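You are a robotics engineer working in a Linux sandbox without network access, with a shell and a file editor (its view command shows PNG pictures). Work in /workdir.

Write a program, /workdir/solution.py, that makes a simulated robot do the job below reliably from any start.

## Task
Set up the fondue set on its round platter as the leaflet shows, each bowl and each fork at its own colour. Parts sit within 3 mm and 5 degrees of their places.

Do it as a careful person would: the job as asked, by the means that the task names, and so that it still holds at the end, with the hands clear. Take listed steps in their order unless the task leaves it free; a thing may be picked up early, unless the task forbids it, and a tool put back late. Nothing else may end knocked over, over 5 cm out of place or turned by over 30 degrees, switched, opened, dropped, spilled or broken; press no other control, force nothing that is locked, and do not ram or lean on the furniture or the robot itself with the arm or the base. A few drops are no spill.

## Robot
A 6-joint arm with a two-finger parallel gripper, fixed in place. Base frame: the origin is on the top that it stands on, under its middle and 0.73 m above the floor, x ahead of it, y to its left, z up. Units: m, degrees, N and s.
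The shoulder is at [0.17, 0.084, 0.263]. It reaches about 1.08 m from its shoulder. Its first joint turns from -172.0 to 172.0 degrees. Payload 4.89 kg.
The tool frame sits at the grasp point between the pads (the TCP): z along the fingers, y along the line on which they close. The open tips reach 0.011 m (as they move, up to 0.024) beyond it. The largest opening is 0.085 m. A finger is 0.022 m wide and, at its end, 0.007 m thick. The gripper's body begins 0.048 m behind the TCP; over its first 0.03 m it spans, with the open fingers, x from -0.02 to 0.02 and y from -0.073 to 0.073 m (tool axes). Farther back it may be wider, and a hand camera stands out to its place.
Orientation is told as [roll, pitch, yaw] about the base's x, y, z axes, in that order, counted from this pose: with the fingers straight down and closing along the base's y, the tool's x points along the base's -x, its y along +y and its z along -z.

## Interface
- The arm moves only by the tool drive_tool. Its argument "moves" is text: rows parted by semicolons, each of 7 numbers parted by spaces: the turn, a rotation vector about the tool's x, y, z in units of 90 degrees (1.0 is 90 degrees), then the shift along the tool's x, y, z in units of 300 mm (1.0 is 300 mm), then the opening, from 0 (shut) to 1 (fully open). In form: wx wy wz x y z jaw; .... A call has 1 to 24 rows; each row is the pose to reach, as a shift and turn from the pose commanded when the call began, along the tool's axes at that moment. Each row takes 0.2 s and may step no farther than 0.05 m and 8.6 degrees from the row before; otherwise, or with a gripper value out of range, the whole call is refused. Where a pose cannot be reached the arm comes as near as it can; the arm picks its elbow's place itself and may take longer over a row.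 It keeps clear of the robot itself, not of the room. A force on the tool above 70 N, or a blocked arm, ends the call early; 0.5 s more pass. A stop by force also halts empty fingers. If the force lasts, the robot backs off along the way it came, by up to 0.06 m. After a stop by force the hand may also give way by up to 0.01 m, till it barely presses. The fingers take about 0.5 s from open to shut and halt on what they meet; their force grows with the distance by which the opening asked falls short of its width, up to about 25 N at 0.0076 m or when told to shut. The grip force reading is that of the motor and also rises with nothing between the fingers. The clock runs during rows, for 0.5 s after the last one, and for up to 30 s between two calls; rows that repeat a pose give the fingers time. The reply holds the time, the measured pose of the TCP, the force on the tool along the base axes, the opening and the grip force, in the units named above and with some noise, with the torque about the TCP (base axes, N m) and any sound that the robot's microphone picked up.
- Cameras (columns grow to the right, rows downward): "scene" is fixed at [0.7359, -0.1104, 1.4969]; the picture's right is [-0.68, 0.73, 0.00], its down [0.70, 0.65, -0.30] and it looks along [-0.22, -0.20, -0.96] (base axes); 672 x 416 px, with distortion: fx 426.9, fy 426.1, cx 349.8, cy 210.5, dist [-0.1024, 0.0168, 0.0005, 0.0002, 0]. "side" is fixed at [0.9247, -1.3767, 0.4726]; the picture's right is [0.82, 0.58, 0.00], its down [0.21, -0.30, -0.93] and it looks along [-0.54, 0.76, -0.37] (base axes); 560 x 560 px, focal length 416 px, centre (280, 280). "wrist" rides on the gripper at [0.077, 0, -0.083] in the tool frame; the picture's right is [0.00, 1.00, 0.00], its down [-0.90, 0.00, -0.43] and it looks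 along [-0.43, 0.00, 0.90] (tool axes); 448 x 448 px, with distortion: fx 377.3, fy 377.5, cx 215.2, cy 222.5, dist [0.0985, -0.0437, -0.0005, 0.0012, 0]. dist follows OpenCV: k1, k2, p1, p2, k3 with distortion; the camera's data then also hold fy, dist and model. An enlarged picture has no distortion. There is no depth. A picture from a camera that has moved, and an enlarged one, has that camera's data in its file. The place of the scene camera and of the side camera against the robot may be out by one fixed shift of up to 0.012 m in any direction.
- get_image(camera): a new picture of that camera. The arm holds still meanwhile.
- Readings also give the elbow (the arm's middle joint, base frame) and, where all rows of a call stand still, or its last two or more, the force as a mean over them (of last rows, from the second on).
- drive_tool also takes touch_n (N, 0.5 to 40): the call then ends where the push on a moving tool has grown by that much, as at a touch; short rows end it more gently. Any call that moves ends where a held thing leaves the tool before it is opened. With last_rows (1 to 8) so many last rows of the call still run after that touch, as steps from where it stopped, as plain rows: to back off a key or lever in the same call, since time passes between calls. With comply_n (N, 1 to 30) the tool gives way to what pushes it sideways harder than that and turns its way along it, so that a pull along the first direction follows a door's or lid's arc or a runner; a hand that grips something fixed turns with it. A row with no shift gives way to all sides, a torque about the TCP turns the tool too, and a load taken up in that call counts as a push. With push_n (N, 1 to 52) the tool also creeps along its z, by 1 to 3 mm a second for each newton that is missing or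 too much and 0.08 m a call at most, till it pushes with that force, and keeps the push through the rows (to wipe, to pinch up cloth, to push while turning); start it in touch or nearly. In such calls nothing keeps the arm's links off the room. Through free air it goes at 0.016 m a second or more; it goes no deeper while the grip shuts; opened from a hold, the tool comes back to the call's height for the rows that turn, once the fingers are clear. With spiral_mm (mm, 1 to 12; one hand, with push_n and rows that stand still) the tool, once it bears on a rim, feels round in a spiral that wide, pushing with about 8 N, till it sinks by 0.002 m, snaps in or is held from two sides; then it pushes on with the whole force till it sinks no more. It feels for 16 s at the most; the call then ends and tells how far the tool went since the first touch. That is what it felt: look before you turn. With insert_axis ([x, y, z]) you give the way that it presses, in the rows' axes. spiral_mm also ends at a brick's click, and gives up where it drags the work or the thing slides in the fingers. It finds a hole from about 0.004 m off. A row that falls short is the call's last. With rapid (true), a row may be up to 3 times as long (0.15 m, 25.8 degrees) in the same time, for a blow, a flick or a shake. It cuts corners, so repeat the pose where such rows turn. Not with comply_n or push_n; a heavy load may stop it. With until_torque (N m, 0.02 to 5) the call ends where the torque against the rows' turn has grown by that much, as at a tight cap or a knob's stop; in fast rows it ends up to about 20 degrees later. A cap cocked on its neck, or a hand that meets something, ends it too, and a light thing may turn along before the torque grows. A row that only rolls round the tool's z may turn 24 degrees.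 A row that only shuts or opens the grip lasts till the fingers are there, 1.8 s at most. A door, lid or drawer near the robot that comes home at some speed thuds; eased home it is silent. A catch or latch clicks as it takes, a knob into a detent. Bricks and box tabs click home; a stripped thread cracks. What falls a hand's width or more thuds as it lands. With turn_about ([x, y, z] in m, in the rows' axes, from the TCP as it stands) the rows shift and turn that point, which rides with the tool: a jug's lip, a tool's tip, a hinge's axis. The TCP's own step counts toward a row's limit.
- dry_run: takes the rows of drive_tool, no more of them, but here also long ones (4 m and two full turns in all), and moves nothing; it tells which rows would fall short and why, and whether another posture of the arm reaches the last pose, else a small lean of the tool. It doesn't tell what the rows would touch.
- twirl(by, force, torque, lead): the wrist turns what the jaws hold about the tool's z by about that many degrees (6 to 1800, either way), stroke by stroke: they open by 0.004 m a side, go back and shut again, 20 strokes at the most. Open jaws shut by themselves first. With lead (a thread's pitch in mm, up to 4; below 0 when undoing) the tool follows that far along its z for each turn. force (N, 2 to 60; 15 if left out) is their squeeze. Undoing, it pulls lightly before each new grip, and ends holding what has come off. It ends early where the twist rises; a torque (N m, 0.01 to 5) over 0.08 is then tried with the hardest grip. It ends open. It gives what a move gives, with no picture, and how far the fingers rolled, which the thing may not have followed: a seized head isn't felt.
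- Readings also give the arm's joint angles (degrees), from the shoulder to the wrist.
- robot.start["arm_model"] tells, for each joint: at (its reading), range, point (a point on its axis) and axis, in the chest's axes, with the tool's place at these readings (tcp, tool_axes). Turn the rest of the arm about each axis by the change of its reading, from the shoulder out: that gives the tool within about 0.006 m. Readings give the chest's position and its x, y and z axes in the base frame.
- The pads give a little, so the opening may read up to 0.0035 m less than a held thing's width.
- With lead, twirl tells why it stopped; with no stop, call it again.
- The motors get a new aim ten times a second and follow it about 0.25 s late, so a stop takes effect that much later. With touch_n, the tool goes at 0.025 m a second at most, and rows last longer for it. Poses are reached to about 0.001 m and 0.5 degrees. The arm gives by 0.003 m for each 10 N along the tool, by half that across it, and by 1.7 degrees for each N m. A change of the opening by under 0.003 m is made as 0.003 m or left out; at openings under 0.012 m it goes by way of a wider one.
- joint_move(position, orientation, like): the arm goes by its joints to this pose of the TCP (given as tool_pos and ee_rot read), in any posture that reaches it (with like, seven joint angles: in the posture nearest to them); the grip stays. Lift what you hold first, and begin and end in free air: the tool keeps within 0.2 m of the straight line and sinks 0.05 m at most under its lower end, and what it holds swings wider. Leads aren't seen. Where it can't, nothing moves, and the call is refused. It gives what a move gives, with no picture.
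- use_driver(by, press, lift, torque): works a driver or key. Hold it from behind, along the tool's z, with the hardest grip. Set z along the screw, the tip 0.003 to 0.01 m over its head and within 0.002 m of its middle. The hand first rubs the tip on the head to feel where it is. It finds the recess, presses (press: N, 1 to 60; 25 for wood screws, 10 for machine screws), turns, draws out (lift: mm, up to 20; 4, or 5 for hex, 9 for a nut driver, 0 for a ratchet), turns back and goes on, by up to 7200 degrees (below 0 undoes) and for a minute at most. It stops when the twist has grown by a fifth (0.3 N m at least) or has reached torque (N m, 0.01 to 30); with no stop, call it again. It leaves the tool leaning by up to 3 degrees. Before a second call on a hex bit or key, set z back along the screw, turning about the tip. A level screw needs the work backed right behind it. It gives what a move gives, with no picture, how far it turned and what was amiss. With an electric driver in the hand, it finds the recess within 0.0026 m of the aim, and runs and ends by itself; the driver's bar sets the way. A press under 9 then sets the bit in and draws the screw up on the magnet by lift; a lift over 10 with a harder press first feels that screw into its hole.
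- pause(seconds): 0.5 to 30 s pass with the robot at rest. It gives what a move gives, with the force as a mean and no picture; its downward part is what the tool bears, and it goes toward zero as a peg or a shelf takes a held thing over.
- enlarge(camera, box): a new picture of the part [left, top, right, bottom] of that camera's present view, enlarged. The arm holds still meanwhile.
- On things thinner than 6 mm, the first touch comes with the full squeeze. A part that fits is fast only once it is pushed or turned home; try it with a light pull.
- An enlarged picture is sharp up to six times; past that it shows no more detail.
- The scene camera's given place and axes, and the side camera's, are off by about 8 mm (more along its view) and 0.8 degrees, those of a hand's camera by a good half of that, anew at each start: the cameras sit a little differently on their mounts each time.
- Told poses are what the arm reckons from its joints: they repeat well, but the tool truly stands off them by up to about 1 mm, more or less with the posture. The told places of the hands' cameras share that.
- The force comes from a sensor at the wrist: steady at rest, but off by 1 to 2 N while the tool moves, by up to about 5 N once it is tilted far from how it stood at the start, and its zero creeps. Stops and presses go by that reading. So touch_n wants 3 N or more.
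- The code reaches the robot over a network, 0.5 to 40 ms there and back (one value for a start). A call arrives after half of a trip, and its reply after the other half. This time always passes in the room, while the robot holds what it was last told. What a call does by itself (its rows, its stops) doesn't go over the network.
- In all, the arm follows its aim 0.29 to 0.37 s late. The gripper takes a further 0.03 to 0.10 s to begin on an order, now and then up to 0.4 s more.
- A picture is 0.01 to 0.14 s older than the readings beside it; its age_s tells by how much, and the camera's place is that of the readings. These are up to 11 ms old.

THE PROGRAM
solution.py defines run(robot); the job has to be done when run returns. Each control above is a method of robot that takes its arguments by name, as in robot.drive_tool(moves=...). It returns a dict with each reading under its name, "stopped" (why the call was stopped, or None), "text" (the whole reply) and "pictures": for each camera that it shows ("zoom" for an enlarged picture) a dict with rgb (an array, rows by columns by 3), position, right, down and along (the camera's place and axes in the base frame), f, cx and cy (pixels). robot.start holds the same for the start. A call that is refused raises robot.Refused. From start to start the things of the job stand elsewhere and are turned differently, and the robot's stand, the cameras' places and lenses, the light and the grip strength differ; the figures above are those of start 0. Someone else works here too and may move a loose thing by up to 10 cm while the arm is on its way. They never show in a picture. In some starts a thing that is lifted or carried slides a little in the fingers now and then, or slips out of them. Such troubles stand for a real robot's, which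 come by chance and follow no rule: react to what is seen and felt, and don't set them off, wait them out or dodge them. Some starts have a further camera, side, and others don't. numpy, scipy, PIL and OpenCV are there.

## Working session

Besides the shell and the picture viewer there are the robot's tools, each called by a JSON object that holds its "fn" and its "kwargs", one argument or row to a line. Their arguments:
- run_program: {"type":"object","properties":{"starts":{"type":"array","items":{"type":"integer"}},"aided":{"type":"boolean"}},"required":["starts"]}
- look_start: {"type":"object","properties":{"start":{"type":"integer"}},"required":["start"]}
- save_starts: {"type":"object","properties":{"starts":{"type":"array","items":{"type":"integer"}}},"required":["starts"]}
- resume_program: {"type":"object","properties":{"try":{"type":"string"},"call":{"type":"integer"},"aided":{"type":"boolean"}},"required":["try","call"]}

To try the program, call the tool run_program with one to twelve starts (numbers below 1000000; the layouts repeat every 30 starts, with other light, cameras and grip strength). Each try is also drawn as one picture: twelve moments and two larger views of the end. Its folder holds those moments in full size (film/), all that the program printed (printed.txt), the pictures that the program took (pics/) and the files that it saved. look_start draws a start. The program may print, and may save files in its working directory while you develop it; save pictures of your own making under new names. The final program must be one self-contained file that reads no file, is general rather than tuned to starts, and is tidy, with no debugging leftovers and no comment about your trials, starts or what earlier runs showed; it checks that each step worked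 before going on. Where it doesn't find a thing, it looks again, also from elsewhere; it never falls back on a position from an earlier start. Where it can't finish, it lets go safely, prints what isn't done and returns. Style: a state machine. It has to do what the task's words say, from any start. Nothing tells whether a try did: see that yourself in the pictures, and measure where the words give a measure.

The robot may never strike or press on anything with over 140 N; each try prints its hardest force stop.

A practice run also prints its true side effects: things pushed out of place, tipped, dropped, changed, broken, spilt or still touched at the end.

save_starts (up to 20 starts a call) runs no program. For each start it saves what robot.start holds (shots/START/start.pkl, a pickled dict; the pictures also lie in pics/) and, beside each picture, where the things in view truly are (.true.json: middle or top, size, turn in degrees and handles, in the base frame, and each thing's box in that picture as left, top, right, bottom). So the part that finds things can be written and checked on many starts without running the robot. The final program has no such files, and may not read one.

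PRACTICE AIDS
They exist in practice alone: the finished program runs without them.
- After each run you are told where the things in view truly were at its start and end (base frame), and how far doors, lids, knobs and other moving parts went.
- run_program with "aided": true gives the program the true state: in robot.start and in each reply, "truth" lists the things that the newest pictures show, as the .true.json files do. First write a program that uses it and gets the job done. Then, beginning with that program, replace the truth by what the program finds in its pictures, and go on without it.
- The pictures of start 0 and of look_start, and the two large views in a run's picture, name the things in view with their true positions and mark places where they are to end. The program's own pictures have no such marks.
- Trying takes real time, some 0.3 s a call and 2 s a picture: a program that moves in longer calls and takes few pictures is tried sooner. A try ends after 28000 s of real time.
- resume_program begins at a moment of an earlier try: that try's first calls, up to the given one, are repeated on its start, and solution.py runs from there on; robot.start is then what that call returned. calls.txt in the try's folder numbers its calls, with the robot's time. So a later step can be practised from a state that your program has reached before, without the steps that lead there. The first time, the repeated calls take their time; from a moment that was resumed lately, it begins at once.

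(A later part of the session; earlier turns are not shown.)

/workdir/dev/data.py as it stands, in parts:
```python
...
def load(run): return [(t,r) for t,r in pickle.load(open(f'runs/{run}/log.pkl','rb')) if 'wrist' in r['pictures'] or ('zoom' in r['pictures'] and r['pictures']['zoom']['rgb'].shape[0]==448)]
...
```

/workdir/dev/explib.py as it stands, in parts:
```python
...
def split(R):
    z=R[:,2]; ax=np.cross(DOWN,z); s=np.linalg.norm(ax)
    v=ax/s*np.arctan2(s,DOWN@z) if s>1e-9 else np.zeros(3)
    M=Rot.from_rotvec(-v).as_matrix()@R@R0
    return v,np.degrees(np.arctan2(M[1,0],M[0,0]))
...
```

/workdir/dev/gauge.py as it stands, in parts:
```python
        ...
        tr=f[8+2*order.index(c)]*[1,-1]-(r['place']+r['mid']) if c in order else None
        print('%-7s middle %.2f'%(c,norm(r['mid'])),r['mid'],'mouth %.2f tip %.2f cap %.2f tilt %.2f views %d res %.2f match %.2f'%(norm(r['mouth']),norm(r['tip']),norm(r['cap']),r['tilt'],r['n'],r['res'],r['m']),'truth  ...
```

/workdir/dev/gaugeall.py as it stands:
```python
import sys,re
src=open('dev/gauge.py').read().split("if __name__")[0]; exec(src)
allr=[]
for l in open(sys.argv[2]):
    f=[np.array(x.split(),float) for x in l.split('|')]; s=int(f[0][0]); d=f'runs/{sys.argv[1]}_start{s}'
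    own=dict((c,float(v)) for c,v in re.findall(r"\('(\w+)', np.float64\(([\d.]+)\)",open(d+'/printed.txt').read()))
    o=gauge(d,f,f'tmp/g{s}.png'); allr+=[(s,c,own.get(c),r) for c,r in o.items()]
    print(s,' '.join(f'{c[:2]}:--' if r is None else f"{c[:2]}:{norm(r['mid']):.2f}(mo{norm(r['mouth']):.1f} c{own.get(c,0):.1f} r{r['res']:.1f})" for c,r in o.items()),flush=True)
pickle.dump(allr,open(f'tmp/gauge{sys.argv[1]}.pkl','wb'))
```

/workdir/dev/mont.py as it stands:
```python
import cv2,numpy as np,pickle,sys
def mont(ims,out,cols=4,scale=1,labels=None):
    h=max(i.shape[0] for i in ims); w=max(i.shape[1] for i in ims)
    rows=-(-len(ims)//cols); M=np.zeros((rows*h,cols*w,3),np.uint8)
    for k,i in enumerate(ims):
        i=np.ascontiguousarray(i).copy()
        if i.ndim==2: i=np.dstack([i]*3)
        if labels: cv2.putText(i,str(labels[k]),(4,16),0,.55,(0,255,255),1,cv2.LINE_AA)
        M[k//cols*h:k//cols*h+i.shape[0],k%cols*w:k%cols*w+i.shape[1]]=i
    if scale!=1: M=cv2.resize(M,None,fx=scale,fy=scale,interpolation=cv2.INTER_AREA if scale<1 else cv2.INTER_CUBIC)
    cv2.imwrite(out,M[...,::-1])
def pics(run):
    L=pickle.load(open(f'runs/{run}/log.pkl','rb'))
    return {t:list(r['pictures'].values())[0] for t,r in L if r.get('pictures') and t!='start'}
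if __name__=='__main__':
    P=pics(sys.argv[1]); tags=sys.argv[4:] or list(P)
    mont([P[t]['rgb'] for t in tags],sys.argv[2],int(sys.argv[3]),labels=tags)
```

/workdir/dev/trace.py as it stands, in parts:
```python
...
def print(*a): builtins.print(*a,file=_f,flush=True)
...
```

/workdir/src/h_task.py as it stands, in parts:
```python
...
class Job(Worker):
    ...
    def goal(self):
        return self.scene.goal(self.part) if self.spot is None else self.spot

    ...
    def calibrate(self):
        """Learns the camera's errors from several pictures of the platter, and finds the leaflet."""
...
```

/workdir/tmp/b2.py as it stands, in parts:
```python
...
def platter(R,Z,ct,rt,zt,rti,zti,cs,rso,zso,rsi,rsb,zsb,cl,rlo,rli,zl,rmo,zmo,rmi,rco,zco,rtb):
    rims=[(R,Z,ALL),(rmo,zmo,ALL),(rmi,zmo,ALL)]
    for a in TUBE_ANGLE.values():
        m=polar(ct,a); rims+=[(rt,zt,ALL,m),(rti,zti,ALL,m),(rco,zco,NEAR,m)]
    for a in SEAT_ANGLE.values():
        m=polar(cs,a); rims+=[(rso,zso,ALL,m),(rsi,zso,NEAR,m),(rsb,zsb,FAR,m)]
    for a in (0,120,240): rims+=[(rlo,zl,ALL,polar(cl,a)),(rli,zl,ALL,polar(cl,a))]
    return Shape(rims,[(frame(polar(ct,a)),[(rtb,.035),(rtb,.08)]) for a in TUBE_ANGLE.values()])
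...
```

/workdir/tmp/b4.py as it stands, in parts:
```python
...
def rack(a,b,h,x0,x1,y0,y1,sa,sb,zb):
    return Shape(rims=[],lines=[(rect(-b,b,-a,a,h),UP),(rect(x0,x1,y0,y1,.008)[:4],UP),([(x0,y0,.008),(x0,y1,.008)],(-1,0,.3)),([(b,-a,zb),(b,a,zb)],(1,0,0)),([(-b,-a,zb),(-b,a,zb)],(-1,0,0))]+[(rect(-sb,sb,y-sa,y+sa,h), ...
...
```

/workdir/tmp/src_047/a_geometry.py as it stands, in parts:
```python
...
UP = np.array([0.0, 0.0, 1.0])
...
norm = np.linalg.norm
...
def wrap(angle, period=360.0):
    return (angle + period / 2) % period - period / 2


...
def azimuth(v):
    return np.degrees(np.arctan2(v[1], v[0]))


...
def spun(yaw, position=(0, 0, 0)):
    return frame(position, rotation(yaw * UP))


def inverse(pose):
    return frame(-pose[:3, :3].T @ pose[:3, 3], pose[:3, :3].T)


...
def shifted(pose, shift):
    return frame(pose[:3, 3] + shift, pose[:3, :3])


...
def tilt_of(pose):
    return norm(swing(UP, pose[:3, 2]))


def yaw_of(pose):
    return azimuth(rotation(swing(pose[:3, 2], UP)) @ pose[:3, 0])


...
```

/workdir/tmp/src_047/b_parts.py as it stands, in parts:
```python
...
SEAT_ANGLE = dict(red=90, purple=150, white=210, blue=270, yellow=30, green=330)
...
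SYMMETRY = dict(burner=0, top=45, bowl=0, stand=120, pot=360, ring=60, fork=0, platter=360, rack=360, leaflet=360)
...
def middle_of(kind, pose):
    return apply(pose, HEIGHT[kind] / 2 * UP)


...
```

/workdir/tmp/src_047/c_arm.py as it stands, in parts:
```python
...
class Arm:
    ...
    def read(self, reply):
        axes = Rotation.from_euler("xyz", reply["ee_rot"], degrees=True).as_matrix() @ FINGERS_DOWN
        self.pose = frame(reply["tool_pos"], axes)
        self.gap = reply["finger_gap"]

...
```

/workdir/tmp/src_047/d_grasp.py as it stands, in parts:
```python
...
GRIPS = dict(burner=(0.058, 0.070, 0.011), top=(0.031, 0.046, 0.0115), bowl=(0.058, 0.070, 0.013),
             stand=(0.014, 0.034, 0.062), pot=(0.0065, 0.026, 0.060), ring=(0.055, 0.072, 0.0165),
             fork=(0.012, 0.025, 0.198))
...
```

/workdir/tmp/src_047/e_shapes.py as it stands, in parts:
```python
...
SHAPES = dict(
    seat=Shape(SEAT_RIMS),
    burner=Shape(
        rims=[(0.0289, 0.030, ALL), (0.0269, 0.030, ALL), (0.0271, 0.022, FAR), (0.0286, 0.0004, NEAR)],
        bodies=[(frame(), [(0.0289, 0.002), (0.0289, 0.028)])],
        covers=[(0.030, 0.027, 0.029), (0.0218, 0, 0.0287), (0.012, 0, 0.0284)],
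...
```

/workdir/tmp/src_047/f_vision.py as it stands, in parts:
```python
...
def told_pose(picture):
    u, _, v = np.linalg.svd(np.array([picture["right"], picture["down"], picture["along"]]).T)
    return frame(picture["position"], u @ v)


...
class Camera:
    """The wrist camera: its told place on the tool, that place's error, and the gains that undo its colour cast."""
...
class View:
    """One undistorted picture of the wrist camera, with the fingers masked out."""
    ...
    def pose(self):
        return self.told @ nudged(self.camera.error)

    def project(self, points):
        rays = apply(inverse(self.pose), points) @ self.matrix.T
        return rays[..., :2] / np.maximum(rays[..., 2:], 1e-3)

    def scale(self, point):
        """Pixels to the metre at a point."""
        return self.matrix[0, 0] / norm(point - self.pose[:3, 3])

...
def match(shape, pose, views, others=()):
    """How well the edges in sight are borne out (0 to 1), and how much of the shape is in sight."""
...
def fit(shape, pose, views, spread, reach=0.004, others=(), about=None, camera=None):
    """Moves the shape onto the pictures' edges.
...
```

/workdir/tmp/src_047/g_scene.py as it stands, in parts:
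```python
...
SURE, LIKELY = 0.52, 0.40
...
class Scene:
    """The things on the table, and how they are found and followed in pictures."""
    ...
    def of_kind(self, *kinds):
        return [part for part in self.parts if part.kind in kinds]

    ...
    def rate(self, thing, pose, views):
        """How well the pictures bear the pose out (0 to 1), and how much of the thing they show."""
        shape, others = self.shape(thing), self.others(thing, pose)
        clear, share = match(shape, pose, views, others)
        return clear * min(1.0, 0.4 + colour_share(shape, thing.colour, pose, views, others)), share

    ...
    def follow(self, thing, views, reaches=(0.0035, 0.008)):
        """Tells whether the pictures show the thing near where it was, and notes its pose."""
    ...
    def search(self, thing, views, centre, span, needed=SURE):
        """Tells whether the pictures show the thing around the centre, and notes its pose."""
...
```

View /workdir/runs/047_start248/film.png

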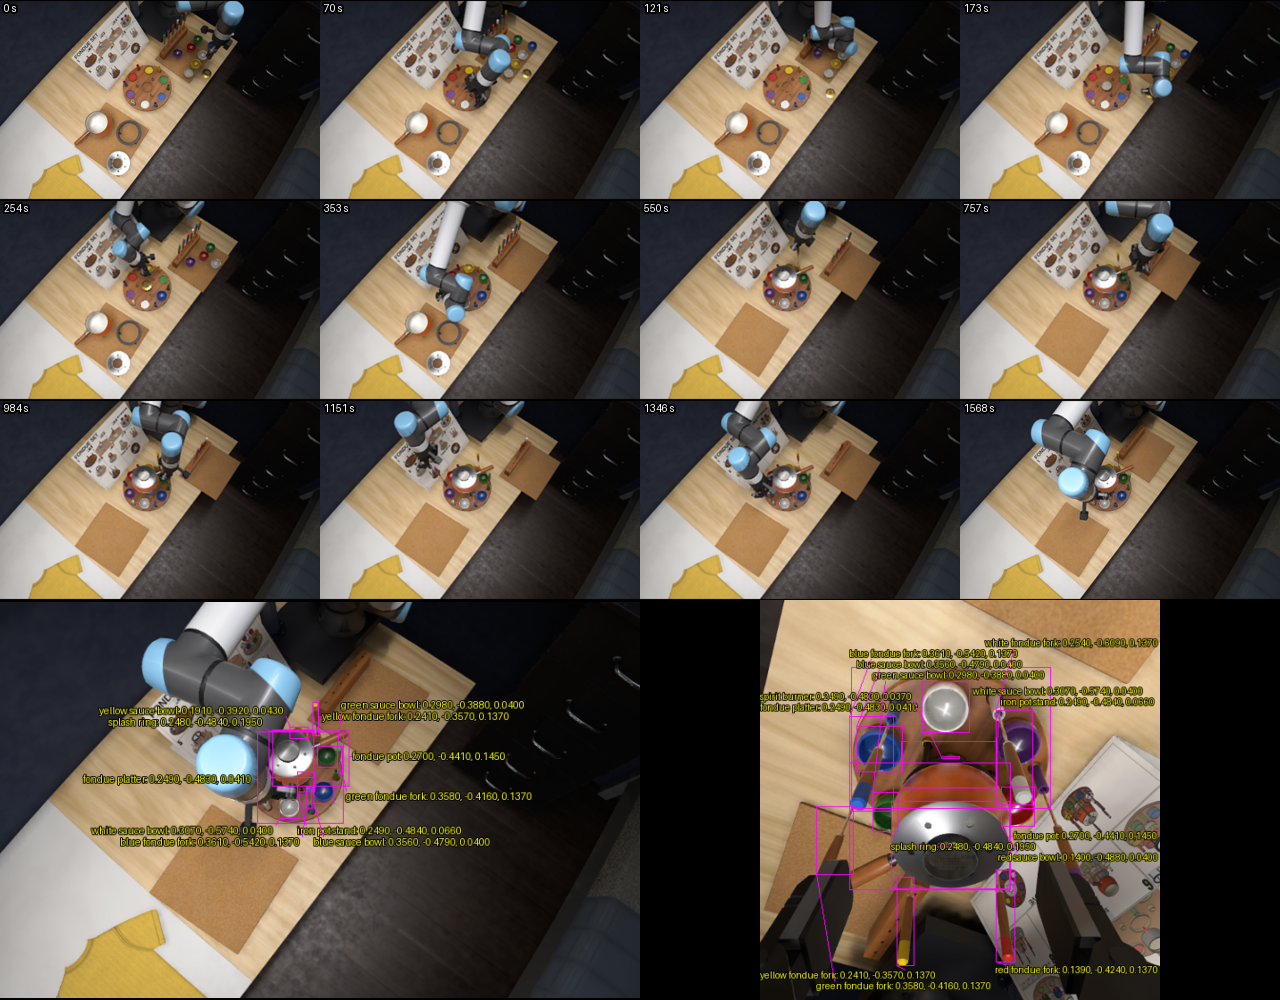

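```bash
cd /workdir && sed -n 110,192p src/g_scene.py && sed -n 280,324p src/g_scene.py && cat tmp/wr.py && cat runs/047_start248/printed.txt | head
```

```text
    def rate(self, thing, pose, views):
        """How well the pictures bear the pose out (0 to 1), and how much of the thing they show."""
        shape, others = self.shape(thing), self.others(thing, pose)
        clear, share = match(shape, pose, views, others)
        return clear * min(1.0, 0.4 + colour_share(shape, thing.colour, pose, views, others)), share

    def examine(self, thing, guess, views, reach, any_yaw=False):
        """The thing's pose near the guess: upright, unless leaning clearly suits the pictures better."""
        kind, shape, others = thing.kind, self.shape(thing), self.others(thing, guess)

        def fitted(pose, spread, reach):
            return fit(shape, pose, views, spread, reach, others, frame(top_of(kind, pose)))

        def fitted_leaning(pose):
            return fitted(fitted(pose, lean, 0.005), lean, 0.0025)

        def clearness(pose):
            return match(shape, pose, views, others)[0]

        def evidence(pose):
            clear, share = match(shape, pose, views, others)
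            return (clear - 0.35) * share

        def with_best_yaw(pose, spread):
            yaws = range(0, SYMMETRY[kind], 3) if any_yaw else range(-14, 15, 2) if kind == "pot" else ()
            return fitted(max((pose @ spun(yaw) for yaw in yaws), key=evidence), spread, 0.0025) if yaws else pose

        if kind in ("platter", "rack", "leaflet"):
            flat = spun(yaw_of(guess), guess[:3, 3] * [1, 1, 0])
            return fitted(flat, [reach / 2, reach / 2, 3e-4, 0.02, 0.02, 300 * reach], reach)
        if kind == "fork":
            middle, cap = 0.05 * UP, FORK_LENGTH * UP
            places = sweep(SHAPES["cap"], thing.colour, [guess], views, 0.012 + reach, 0.001)[:3]
            poses = [guess] + [swung(guess, middle, cap, apply(place, cap)) for place in places]
            return max((fit(shape, pose, views, [0.0015, 0.0015, 0.001, 1, 1, 0.01], 0.0025, others, pose @ frame(cap))
                        for pose in poses), key=lambda pose: self.rate(thing, pose, views)[0])
        is_near = max(view.scale(guess[:3, 3]) for view in views) > 1300
        depth = 0.004 if is_near or kind in LARGE else 0.001
        level, lean = [reach, reach, depth, 0.1, 0.1, 3], [0.004, 0.004, depth, 8, 8, 3]
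        pose = with_best_yaw(fitted(levelled(kind, guess), level, reach), level)
        if self.tray_margin(pose[:3, 3]) > 0.03 and clearness(pose) > 0.55:
            return pose
        leaning = fitted_leaning(guess if tilt_of(guess) > 2 else pose)
        if kind in LARGE and tilt_of(guess) > 2:
            as_before = fitted(guess, [0.002, 0.002, 0.001, 1, 1, 1], 0.0025)
            if clearness(as_before) > max(clearness(pose), clearness(leaning)) - 0.03 and not any_yaw:
                return as_before
        if is_near and kind not in LARGE and 0.4 < clearness(leaning) < 0.72:
            middle = frame(HEIGHT[kind] / 2 * UP)
            tips = (middle @ frame(axes=rotation(polar(16, way))) @ inverse(middle) for way in (0, 90, 180, 270))
            leaning = max(leaning, *(fitted_leaning(pose @ tip) for tip in tips), key=clearness)
        if tilt_of(leaning) > 2:
            leaning = with_best_yaw(leaning, lean)
        gain = 0.025 if kind in LARGE or (is_near and kind != "burner") else 0.09
        return leaning if tilt_of(leaning) > 2 and clearness(leaning) > clearness(pose) + gain else pose

    def is_bare_seat(self, thing, pose, views):
        """Whether what looks like the thing is rather one of the platter's seats, with nothing in it."""
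        seats = [self.platter.pose @ frame(polar(SEAT_CIRCLE, angle)) for angle in SEAT_ANGLE.values()]
        needed = max(0.65, match(SHAPES[thing.kind], pose, views, self.others(thing, pose))[0] - 0.08)
        return any(norm((seat[:3, 3] - middle_of(thing.kind, pose))[:2]) < 0.025
                   and match(SHAPES["seat"], seat, views)[0] > needed for seat in seats)

    def is_possible(self, thing, pose, views):
        """Whether the thing can be there: not sunk into what bears it, nor mistaken for something else."""
        middle = middle_of(thing.kind, pose)
        on_platter = thing in self.parts and self.is_over_platter(middle)
        if min(pose[2, 3], top_of(thing.kind, pose)[2]) < PLATTER_TOP * on_platter - 0.007:
            return False
        if on_platter and thing.kind in ("bowl", "burner") and self.is_bare_seat(thing, pose, views):
            return False
        return all(norm(middle - other.middle) > 0.012 for other in self.known(thing)
                   if not other.in_doubt and {other.kind, thing.kind} != {"stand", "top"})

    def shows(self, thing, share):
        return share > (0.06 if thing is self.platter else 0.2)

    def is_in_sight(self, thing, views):
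        return self.shows(thing, 0.8 * self.rate(thing, thing.pose, views)[1])

    def follow(self, thing, views, reaches=(0.0035, 0.008)):
        """Tells whether the pictures show the thing near where it was, and notes its pose."""
        for reach in reaches:
    def in_hand(self, part, view):
        """The held part's pose near the one expected, and how well the picture bears it out."""
        shape, tool, others = SHAPES[part.kind], view.tool, self.others(part, part.pose)

        def clearest(poses):
            return max(poses, key=lambda pose: match(shape, pose, [view])[0])

        if part.kind == "pot":
            rolled = (slid(part.pose, tool, 0, 0, roll, 0) for roll in range(-9, 10, 3))
            found = [clearest(fit(shape, pose, [view], [0.002, 0.002, 0.002, 2, 2, 1.5], 0.0035, (), tool)
                              for pose in rolled)]
        else:
            found = [part.pose] + [fit(shape, part.pose, [view], spread, reach, others, tool) for spread, reach in (
                ([0.001, 0.001, 0.001, 0.5, 1, 0.7], 0.0025), ([0.004, 0.002, 0.005, 2, 6, 3], 0.008))]
        if part.kind == "stand":
            found[1] = clearest(fit(shape, part.pose @ spun(yaw), [view], [0.001, 0.001, 0.003, 0.5, 1, 0.7], 0.0025,
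                                    others, tool) for yaw in (0, -2, 2, -4, 4, -6, 6))
        ratings = [self.rate(part, pose, [view])[0] - doubt for pose, doubt in zip(found, (0, 0.02, 0.09))]
        return found[np.argmax(ratings)], max(ratings)

    def fork_in_hand(self, fork, view, tip):
        """The same for a fork: its handle tells how deep it sits, a close-up of its tip how it has swung."""
        handle, tines, held = SHAPES["handle"], SHAPES["tines"], 0.22 * UP
        found = [fit(handle, fork.pose @ frame(-depth * UP), [view], [0.001, 0.001, 0.002, 0.01, 1, 0.01], 0.0025, (),
                     view.tool) for depth in (0, 0.004, 0.008, 0.012)]
        pose = found[np.argmax(np.array([match(handle, pose, [view])[0] for pose in found]) + [0.15, 0, 0, 0])]
        flat = pose @ spun(azimuth(pose[:3, :3].T @ view.tool[:3, 1]))
        places = sweep(tines, None, [flat @ spun(yaw) for yaw in range(-30, 31, 15)], [tip], 0.018, 0.0004)[:4]
        found = [fit(SHAPES["fork"], swung(frame(pose[:3, 3], place[:3, :3]), held, 0 * UP, place[:3, 3]), [view, tip],
                     [0.0005, 0.0005, 0.0005, 0.3, 0.3, 8], 0.0012, (), view.tool) for place in places]
        return max(((pose, match(tines, pose, [tip])[0]) for pose in found), key=lambda entry: entry[1])

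    def search_hand(self, part, view):
        """The pose of a held part that has slid farther in the fingers."""
        shape = SHAPES[part.kind]
        if part.kind == "fork":
            poses = (slid(part.pose, view.tool, 0, 0, 0, pitch) for pitch in np.arange(-20, 20, 0.25))
            return max(poses, key=lambda pose: match(shape, pose, [view])[0])
        if part.kind in ("stand", "pot"):
            slides = itertools.product((0,), (0, 0.008), range(-30, 31, 10), range(-16, 17, 8))
        else:
            slides = itertools.product((-0.006, 0, 0.006), (0, 0.006, 0.012), (0,), range(-24, 25, 8))
        poses = (fit(shape, slid(part.pose, view.tool, *slide), [view], [0.003, 0.001, 0.003, 2, 4, 3], 0.005, (),
                     view.tool) for slide in slides)
        return max(poses, key=lambda pose: self.rate(part, pose, [view])[0])
import json,glob,cv2,numpy as np,sys
run,t0,t1=sys.argv[1],float(sys.argv[2]),float(sys.argv[3]); k=int(sys.argv[4]) if len(sys.argv)>4 else 260
C=[l.split() for l in open(f'runs/{run}/calls.txt') if 'get_image' in l]
ims=[]
for c,f in zip(C,sorted(glob.glob(f'runs/{run}/pics/*_wrist.png'),key=lambda f:int(f.split('/')[-1].split('_')[0]))[1:]):
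    if t0<float(c[1])<t1:
        d=json.load(open(f[:-3]+'json')); p=np.array(d['position'])
        im=cv2.resize(cv2.imread(f),(k,k),interpolation=cv2.INTER_AREA)
        cv2.putText(im,f"{f.split('/')[-1][:3]} {c[1]}s %.2f %.2f %.2f"%tuple(p),(3,14),0,.45,(0,255,0),1); ims.append(im)
n=1850//k
while len(ims)%n: ims.append(ims[0]*0)
cv2.imwrite('tmp/a.png',np.vstack([np.hstack(ims[i:i+n]) for i in range(0,len(ims),n)]))
STRAIGHTEN: there is no free way
The fondue set is set up.
OWN [('red', np.float64(3.42), 1), ('purple', np.float64(3.74), 2), ('white', np.float64(0.81), 1), ('blue', np.float64(1.79), 2), ('yellow', np.float64(3.98), 1), ('green', np.float64(4.54), 2)] steps 233
```

```bash
cd /workdir && cat > tmp/y248.py <<'E'
exec(open('dev/data.py').read())
import json
MOUNT=told_pose(dict(position=[0.077,0,-0.083],right=[0,1,0],down=[-.9,0,-.43],along=[-.43,0,.9]))
def setup(d,x,y,yaw):
    num=lambda f:int(f.split('/')[-1].split('_')[0])
    files=sorted(glob.glob(d+'/pics/*_wrist.json'),key=num); cam=Camera(MOUNT)
    P=[json.load(open(x)) for x in files]
    V=lambda i,gap=.07: View({**P[i],'rgb':cv2.imread(files[i][:-4]+'png')[...,::-1]},gap,cam)
    S=Scene(); end=spun(yaw,(x,y,0)); S.rack.pose=spun(0,(.3,0,0))
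    early=[V(i,.085) for i in range(4,11)]
    S.search(S.platter,early[:1],end[:3,3],.15,LIKELY) or S.search(S.platter,early[1:2],end[:3,3],.15,LIKELY)
    early=[v for v in early if S.rate(S.platter,S.platter.pose,[v])[1]>.5]
    S.calibrate(cam,early); return S,cam,P,V,[num(f) for f in files],end
if __name__=='__main__':
    S,cam,P,V,num,end=setup('runs/047_start248',.2485,-.483,92)
    b=[p for p in S.parts if p.name=='yellow bowl'][0]; g=S.goal(b); ims=[];lab=[]
    for i,p in enumerate(P):
        r=middle_of('bowl',g)-p['position']; a=np.array(p['along'])
        if r@a<.42 and norm(r-(r@a)*a)<.42*(r@a) and num[i]>120:
            v=V(i); c=v.project(middle_of('bowl',g)); h=int(.05*v.scale(g[:3,3]))
            ims.append(cv2.resize(cv2.getRectSubPix(v.rgb,(2*h,2*h),tuple(map(float,c))),(220,220),interpolation=cv2.INTER_CUBIC)); lab.append(f'{num[i]} i{i}')
    print(len(ims),lab); mont(ims[:40],'tmp/a.png',8,1,lab[:40])
E
python3 tmp/y248.py
```

```text
42 ['154 i51', '156 i52', '159 i53', '161 i54', '163 i55', '166 i56', '170 i57', '205 i70', '226 i78', '298 i102', '300 i103', '318 i110', '322 i112', '325 i113', '328 i114', '332 i115', '351 i123', '353 i124', '356 i125', '358 i126', '360 i127', '363 i128', '386 i135', '389 i136', '398 i137', '401 i138', '413 i139', '416 i140', '462 i153', '465 i154', '608 i173', '611 i174', '688 i191', '691 i192', '853 i227', '856 i228', '866 i229', '873 i231', '897 i239', '900 i240', '909 i243', '911 i244']
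```

View /workdir/tmp/a.png

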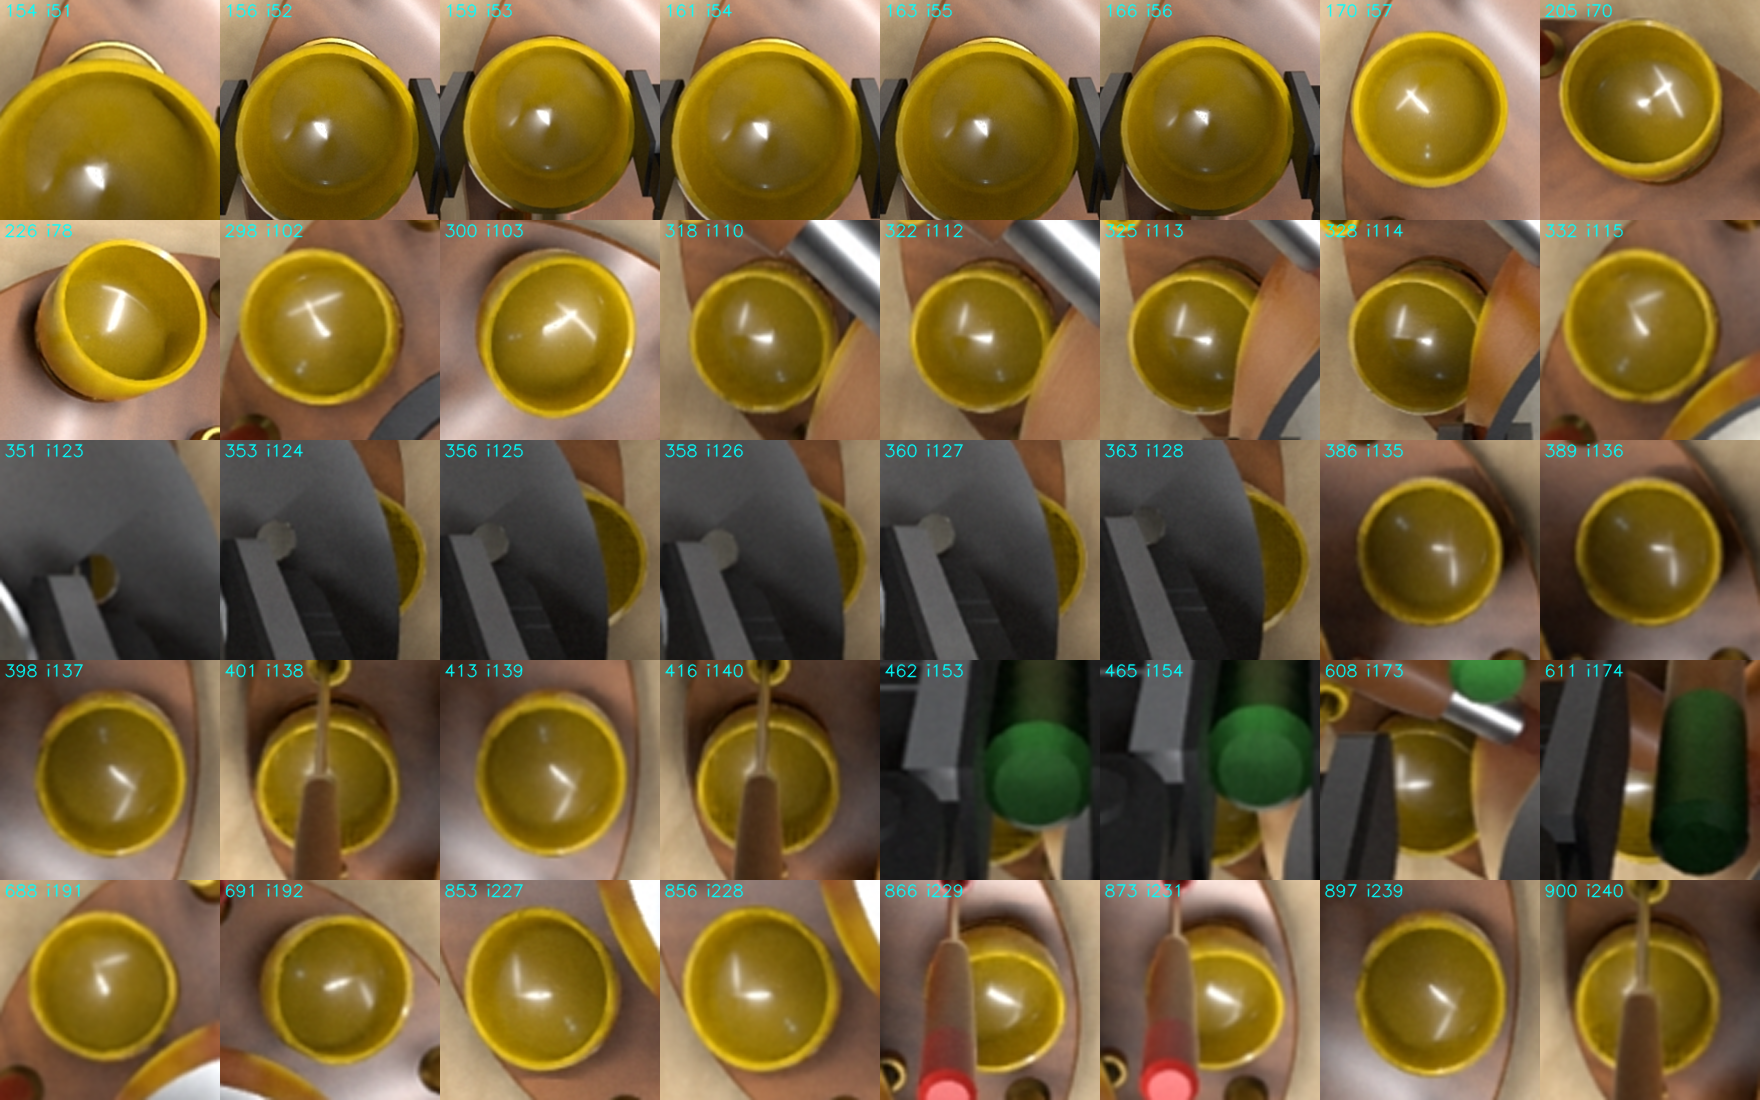

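```bash
cd /workdir && cat > tmp/y248b.py <<'E'
exec(open('tmp/y248.py').read().split("if __name__")[0])
S,cam,P,V,num,end=setup('runs/047_start248',.2485,-.483,92)
b=[p for p in S.parts if p.name=='yellow bowl'][0]
def rep(tag,pose,vs):
    g=S.goal(b); o=(middle_of('bowl',pose)-middle_of('bowl',g))*1e3
    print(tag,'offset',o,'tilt %.1f'%tilt_of(pose),'toward %.0f'%azimuth(pose[:3,2]),'match %.2f'%match(SHAPES['bowl'],pose,vs)[0])
vs=[V(i,.085) for i in (57,70,78,102,103,115)]
S.follow(S.platter,vs)
rep('free fit, 6 views',fit(SHAPES['bowl'],S.goal(b),vs,[.003,.003,.004,8,8,1],.004),vs)
for i in range(51,58):
    v=[V(i,.07 if i==57 else .058)]
    rep(f'i{i} free',fit(SHAPES['bowl'],shifted(S.goal(b),(P[i]['position'][2]-P[56]['position'][2]+.003)*(i<57)*UP),v,[.003,.003,.004,8,8,1],.004),v); print('    cam z',P[i]['position'][2])
v=[V(57)]; b.pose=S.goal(b); print(S.follow(b,v),S.follow(S.platter,v)); rep('program i57',b.pose,v)
# the other bowls, for the spread of a well seated one
for c in SEAT_ANGLE:
    b=[p for p in S.parts if p.name==c+' bowl'][0]; g=S.goal(b)
    idx=[i for i,p in enumerate(P) if i>100 and (lambda r,a:r@a<.45 and norm(r-(r@a)*a)<.42*(r@a))(middle_of('bowl',g)-p['position'],np.array(p['along']))]
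    vs=[v for v in (V(i,.085) for i in idx) if match(SHAPES['bowl'],g,[v])[1]>.9 and match(SHAPES['bowl'],fit(SHAPES['bowl'],g,[v],[.003,.003,.004,.1,.1,1],.004),[v])[0]>.6][:10]
    if vs: rep(c+f' {len(vs)}',fit(SHAPES['bowl'],g,vs,[.003,.003,.004,8,8,1],.004),vs)
E
python3 tmp/y248b.py; grep -c . runs/047_start248/calls.txt; sed -n 140,165p runs/047_start248/calls.txt | tr '\n' ';'
cat > tmp/r246.py <<'E'
exec(open('tmp/y248.py').read().split("if __name__")[0])
S,cam,P,V,num,end=setup('runs/047_start246',.236,-.494,91)
S.platter.pose=end
b=[p for p in S.parts if p.name=='ring'][0]; g=S.goal(b); ims=[];lab=[]
for i,p in enumerate(P):
    r=middle_of('ring',g)-p['position']; a=np.array(p['along'])
    if r@a<.42 and norm(r-(r@a)*a)<.3*(r@a) and i>100:
        v=V(i); c=v.project(middle_of('ring',g)); ims.append(v.rgb); lab.append(f'{num[i]} i{i}')
print(len(ims),lab); mont(ims[-18:],'tmp/b.png',6,.66,lab[-18:])
E
python3 tmp/r246.py
```

```text
free fit, 6 views offset [-0.45 -0.29  3.7 ] tilt 8.2 toward 41 match 0.88
i51 free offset [-0.75 -1.73 79.14] tilt 4.3 toward 24 match 0.78
    cam z 0.2436
i52 free offset [-1.29 -0.92 16.09] tilt 2.5 toward 36 match 0.78
    cam z 0.1803
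i53 free offset [-0.13 -0.31  4.54] tilt 3.3 toward 35 match 0.82
    cam z 0.1684
i54 free offset [-0.35 -0.04 21.26] tilt 2.8 toward 36 match 0.81
    cam z 0.185
i55 free offset [-0.86 -0.48 15.7 ] tilt 2.9 toward 29 match 0.80
    cam z 0.1795
i56 free offset [-0.69  0.07  5.5 ] tilt 3.1 toward 35 match 0.79
    cam z 0.169
i57 free offset [0.65 0.68 2.5 ] tilt 2.1 toward 36 match 0.88
    cam z 0.2232
True True
program i57 offset [0.98 0.95 2.4 ] tilt 0.0 toward -3 match 0.88
red 10 offset [-0.51  0.36  0.61] tilt 2.5 toward -144 match 0.79
purple 10 offset [-1.06 -0.43 -1.95] tilt 3.8 toward 31 match 0.88
white 10 offset [-1.06 -1.98 -2.33] tilt 7.0 toward 40 match 0.78
blue 10 offset [-1.29 -0.68 -0.94] tilt 2.2 toward -30 match 0.88
yellow 10 offset [-0.35 -0.03  4.78] tilt 7.1 toward 41 match 0.85
green 10 offset [-0.79 -0.32  0.47] tilt 0.8 toward -104 match 0.79
897
140 249.3 s get_image;141 250.7 s drive_tool;142 252.3 s drive_tool;143 252.3 s get_image;144 254.1 s drive_tool;145 255.8 s drive_tool;146 255.8 s get_image;147 263.5 s drive_tool;148 264.8 s drive_tool;149 264.8 s get_image;150 265.8 s drive_tool;151 268.1 s drive_tool;152 268.1 s get_image;153 269.7 s drive_tool;154 271.4 s drive_tool;155 271.5 s get_image;156 271.6 s get_image;157 276.0 s drive_tool;158 276.0 s get_image;159 278.1 s drive_tool;160 278.1 s get_image;161 279.4 s drive_tool;162 281.4 s drive_tool;163 281.4 s get_image;164 283.1 s drive_tool;165 284.8 s drive_tool;34 ['338 i116', '367 i127', '369 i128', '386 i135', '388 i136', '391 i137', '396 i138', '398 i139', '569 i181', '585 i183', '601 i185', '617 i187', '632 i189', '648 i191', '664 i193', '679 i195', '695 i197', '910 i237', '926 i239', '962 i251', '970 i255', '1043 i273', '1051 i277', '1056 i279', '1071 i281', '1087 i283', '1102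 i285', '1138 i297', '1146 i301', '1162 i304', '1166 i305', '1171 i306', '1176 i307', '1183 i308']
```

View /workdir/tmp/b.png

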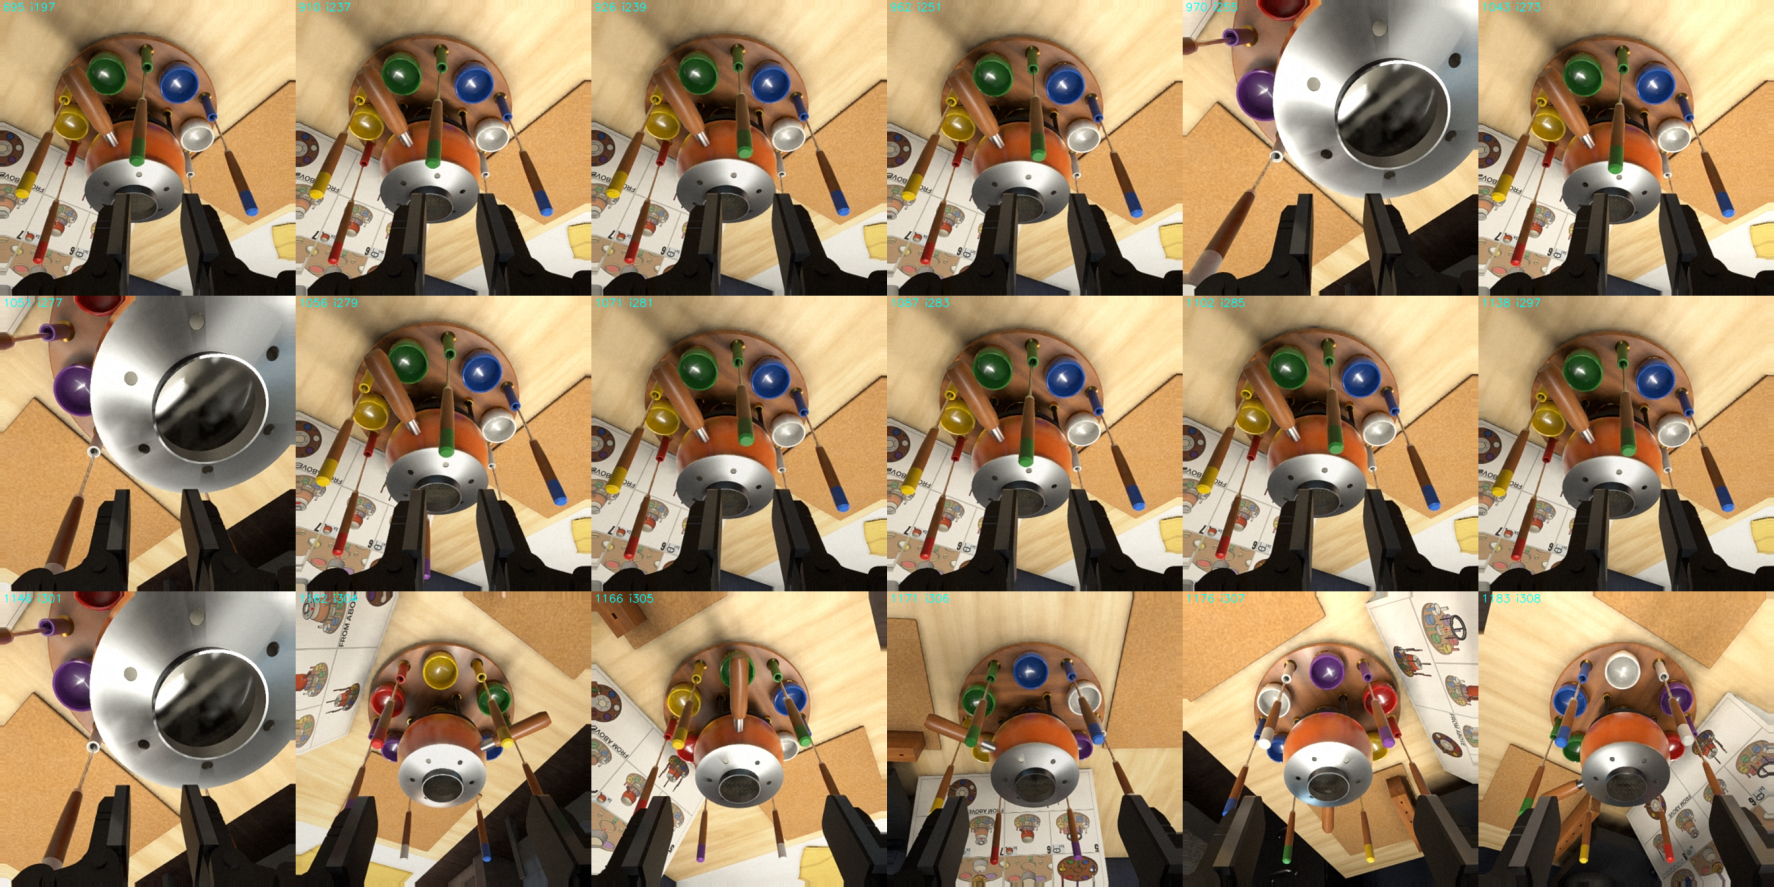

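```bash
cd /workdir && cat > tmp/chk.py <<'E'
exec(open('tmp/y248.py').read().split("if __name__")[0])
run=sys.argv[1]; out=[]
for l in open(f'tmp/m{run}.txt'):
    f=[np.array(x.split(),float) for x in l.split('|')]; s=int(f[0][0])
    try: S,cam,P,V,num,end=setup(f'runs/{run}_start{s}',f[1][0]/1e3,-f[1][1]/1e3,f[1][2])
    except Exception as e: print(s,'setup',e); continue
    first=S.platter.pose; T=[told_pose(p)@inverse(MOUNT) for p in P]; row=[]
    def err(p):
        g=S.goal(p); o=(p.middle-middle_of(p.kind,g))*1e3
        return norm(o[:2]),o[2],tilt_of(p.pose),wrap(yaw_of(p.pose)-yaw_of(g),SYMMETRY[p.kind] or 360)
    for i in range(len(T)-1):
        d=inverse(T[i])@T[i+1]
        if norm(d[:3,3]-[0,0,-.06])<.004 and np.trace(d[:3,:3])>2.99:
            for plat in (end,first):
                S.platter.pose=plat
                c=[p for p in S.parts if p.kind in('burner','top','bowl') and not p.is_set and norm((S.goal(p)-T[i])[:2,3])<.02 and T[i][2,3]<.1]
                if c: break
            if not c: continue
            p=c[0]
            for q in S.parts:
                if q.is_set: q.pose=S.goal(q)
            v=[V(i+1,GRIPS[p.kind][1])]; p.pose=S.goal(p); ok=S.follow(p,v); okp=S.follow(S.platter,v); e=err(p)
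            p.is_set=True; row.append(f"{p.name[:3]}{'' if ok and okp else '!'} {e[0]:.1f}/{e[1]:.1f}/{e[2]:.0f}"+(f'/{e[3]:.1f}' if p.kind=='top' else '')); out.append((s,p.name,i+1,ok and okp,*e))
    S.platter.pose=end
    for p in S.parts:
        if p.kind!='fork': p.pose=S.goal(p); p.is_set=True; p.in_doubt=False
    ring=S.of_kind('ring')[0]
    idx=[i for i in range(len(T)-2) if norm(T[i][:3,3]-ring.top)<.03]
    if idx:
        v=[V(idx[-1]+k,.072) for k in (1,2)]; okp=S.follow(S.platter,v); ring.pose=S.goal(ring); ok=S.follow(ring,v); e=err(ring)
        best=max((fit(SHAPES['ring'],ring.pose@spun(y),v,[.001,.001,.001,.1,.1,2],.0025) for y in range(-12,13,3)),key=lambda q:match(SHAPES['ring'],q,v)[0])
        tr=wrap(f[6][2]-f[1][2],60); b=wrap(yaw_of(best)-yaw_of(S.platter.pose),60)
        row.append(f"RING{'' if ok and okp else '!'} {e[0]:.1f}/{e[1]:.1f}/{e[2]:.0f}/{e[3]:.1f} best {b:.1f} truth {tr:.0f}"); out.append((s,'ring',idx[-1]+1,ok and okp,*e))
    print(s,' | '.join(row),flush=True)
pickle.dump(out,open(f'tmp/chk{run}.pkl','wb'))
E
(python3 tmp/chk.py 045 > tmp/chk045.txt 2>&1 &) ; python3 tmp/chk.py 047 > tmp/chk047.txt 2>&1; sleep 8; cat tmp/chk045.txt tmp/chk047.txt
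```

```text
222 bur 0.6/1.1/0 | top 0.5/-0.0/0/-0.4 | blu 0.3/-0.6/0 | whi 0.1/0.5/0 | yel 0.4/-0.2/0 | pur 0.7/-0.1/0 | red 0.5/-0.1/0 | gre 0.7/-0.3/0 | RING 1.0/0.1/0/0.4 best 0.4 truth 1
224 bur 1.0/1.9/0 | top 0.8/0.2/0/0.0 | yel 0.5/-0.0/0 | blu 0.1/-0.9/0 | whi 0.7/0.4/0 | pur 0.6/-0.1/0 | gre 0.8/-0.1/0 | red 0.5/0.1/0 | RING 0.5/0.2/0/-0.2 best -0.2 truth 0
227 bur 0.4/1.7/0 | top 0.9/0.7/0/0.1 | blu 0.8/0.7/0 | gre 0.2/1.1/0 | whi 0.7/1.4/0 | yel 0.2/1.4/0 | pur 0.4/1.0/0 | red 0.4/1.1/0 | RING 0.8/0.8/0/-0.5 best -0.5 truth -1
229 bur 2.9/3.8/0 | top 0.6/-0.2/0/-0.1 | blu 0.3/-0.9/0 | yel 0.7/-0.5/0 | whi 0.1/0.1/0 | pur 0.3/-0.6/0 | gre 0.6/-0.4/0 | red 0.7/-0.6/0 | RING 0.5/-0.0/0/0.2 best 0.3 truth 1
234 bur 1.4/4.6/0 | top 0.7/-0.2/0/-0.1 | blu 0.5/-0.8/0 | yel 0.3/0.0/0 | whi 0.3/-0.2/0 | pur 0.5/0.1/0 | red 1.0/-0.1/0 | gre 0.4/-0.5/0 | RING 0.7/0.2/0/0.1 best 0.2 truth 0
235 bur 0.4/1.0/0 | top 0.7/0.2/0/0.2 | blu 0.8/-0.8/0 | whi 0.8/0.6/0 | yel 0.8/0.3/0 | pur 0.8/-0.4/0 | red 0.8/-0.2/0 | gre 0.2/-0.2/0 | RING 0.5/0.3/0/0.2 best 0.2 truth 0
236 bur 0.5/0.9/0 | top 0.3/0.3/0/0.6 | blu 1.2/-1.0/0 | whi 0.4/0.2/0 | yel 0.1/-0.1/0 | gre 0.3/-0.3/0 | red 0.5/-0.2/0 | pur 0.3/0.7/0 | RING 0.2/0.1/0/0.6 best 0.6 truth 0
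237 bur 0.7/1.1/0 | top 0.4/0.2/0/-0.1 | yel 1.0/-0.1/3 | blu 0.8/-0.0/0 | pur 0.7/1.0/0 | whi 0.4/0.6/0 | gre 0.5/0.4/0 | red 0.7/0.5/0 | RING 0.5/0.3/0/0.4 best 0.5 truth 0
238 bur 0.2/0.7/0 | top 0.5/-0.4/0/0.2 | whi 0.2/-0.6/0 | yel 0.8/-0.2/0 | blu 0.4/-1.0/0 | gre 0.6/-0.3/0 | pur 0.3/-0.8/0 | red 0.8/-0.3/0 | RING 0.4/-0.0/0/0.0 best 0.1 truth 0
239 bur 0.6/1.9/0 | top 0.3/0.4/0/-0.3 | blu 0.7/0.2/0 | gre 0.9/0.7/0 | yel 0.1/0.7/0 | whi 0.8/0.6/0 | pur 0.2/0.3/0 | red 0.4/1.1/0 | RING 0.5/0.3/0/-0.0 best 0.1 truth 0
240 bur 0.0/1.2/0 | top 0.4/0.1/0/0.3 | blu 0.5/-0.2/0 | yel 0.9/-0.2/0 | whi 0.4/0.3/0 | pur 0.7/0.1/0 | gre 0.2/0.3/0 | red 0.6/0.8/0 | RING 0.8/0.3/0/0.3 best 0.5 truth 0
241 bur 0.6/1.7/0 | top 0.2/0.4/0/-0.1 | blu 0.2/-0.0/0 | whi 0.3/1.0/0 | yel 0.5/0.5/0 | gre 0.2/0.4/0 | pur 0.4/0.3/0 | red 0.7/0.1/0 | RING 0.9/0.6/0/-0.0 best -0.0 truth 0
242 bur 2.1/4.7/0 | top 0.2/-0.2/0/-0.2 | yel 0.3/-0.7/0 | blu 0.6/-0.8/0 | whi 0.5/0.1/0 | pur 0.4/-0.6/0 | red 0.2/-0.0/0 | gre 1.0/-0.4/0 | RING 0.6/0.2/0/-0.2 best -0.2 truth 0
243 bur 0.1/1.2/0 | top 0.7/0.1/0/0.1 | blu 0.6/-0.1/0 | whi 0.2/0.6/0 | yel 0.6/0.5/0 | pur 0.7/0.2/0 | gre 0.3/0.3/0 | red 0.3/0.0/0 | RING 0.3/0.8/0/-0.2 best -0.1 truth -1
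244 bur 0.1/1.0/0 | top 0.4/0.0/0/0.3 | blu 0.5/-0.4/0 | whi 0.7/-1.9/0 | yel 0.4/0.2/0 | pur 0.4/0.4/0 | red 0.1/0.4/0 | gre 0.5/0.4/0 | RING 0.5/-0.1/0/0.1 best 0.1 truth 1
245 bur 0.6/1.6/0 | top 0.3/0.3/0/-0.0 | blu 0.8/-0.7/0 | whi 0.4/0.5/0 | yel 0.7/-0.0/0 | pur 0.7/-0.1/0 | gre 0.6/-0.1/0 | red 0.8/0.0/0 | RING 0.7/-0.1/0/-0.3 best -0.3 truth 0
246 bur 1.0/0.5/0 | top 0.1/-0.1/0/0.1 | yel 0.6/0.7/0 | whi 0.5/0.3/0 | blu 0.5/-0.1/0 | pur 0.4/0.4/0 | red 0.7/0.6/0 | gre 0.9/0.2/0 | RING 0.5/0.1/0/-0.0 best -0.0 truth -5
247 bur 0.6/0.9/0 | top 0.4/0.1/0/-0.1 | blu 0.5/0.5/0 | whi 0.7/0.9/0 | yel 0.7/0.4/0 | pur 0.1/0.4/0 | red 0.2/0.5/0 | gre 0.2/0.3/0 | RING 0.7/0.1/0/-0.1 best -0.1 truth 0
248 bur 1.8/5.0/22 | top 0.2/-0.1/0/-0.2 | blu 0.7/-1.1/0 | yel 1.4/2.4/0 | whi 1.4/-0.8/5 | gre 0.7/-0.3/0 | red 0.9/-0.6/0 | pur 0.6/-0.1/0 | RING 1.3/-0.1/0/-0.8 best -0.6 truth 0
249 bur 0.4/1.4/0 | top 0.5/0.4/0/-0.1 | whi 0.4/0.6/0 | blu 0.6/0.4/0 | yel 0.3/0.6/0 | pur 0.7/0.8/0 | gre 0.4/0.7/0 | red 0.3/0.9/0 | RING 0.2/0.2/0/0.1 best 0.2 truth 0
250 bur 2.4/5.3/0 | top 0.9/0.1/0/-0.1 | blu 0.4/-0.8/0 | yel 0.7/-0.0/0 | whi 0.5/0.2/0 | pur 0.8/-0.3/0 | red 0.5/0.0/0 | gre 0.8/-0.1/0 | RING 0.9/0.2/0/0.4 best 0.4 truth 1
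251 bur 0.3/1.3/0 | top 0.0/0.2/0/-0.2 | yel 0.7/0.6/0 | blu 0.2/-0.2/0 | whi 0.6/0.9/0 | pur 0.4/0.3/0 | red 0.5/0.4/0 | gre 0.7/0.5/0 | RING 0.5/0.4/0/0.2 best 0.3 truth 0
252 bur 0.3/1.2/0 | top 0.7/-0.0/0/0.1 | blu 0.3/-0.8/0 | whi 0.1/0.3/0 | yel 0.3/-0.0/0 | pur 0.7/-0.1/0 | red 0.8/-0.1/0 | gre 0.9/-0.2/0 | RING 0.3/-0.4/0/1.2 best 1.2 truth 1
253 bur 0.3/0.7/0 | top 0.4/0.4/0/-0.1 | blu 0.3/0.4/0 | whi 0.8/0.7/0 | yel 0.5/0.5/0 | red 0.1/0.3/0 | gre 0.7/-0.7/0 | pur 0.4/0.2/0 | RING 0.2/0.3/0/-0.8 best -0.7 truth -1
```

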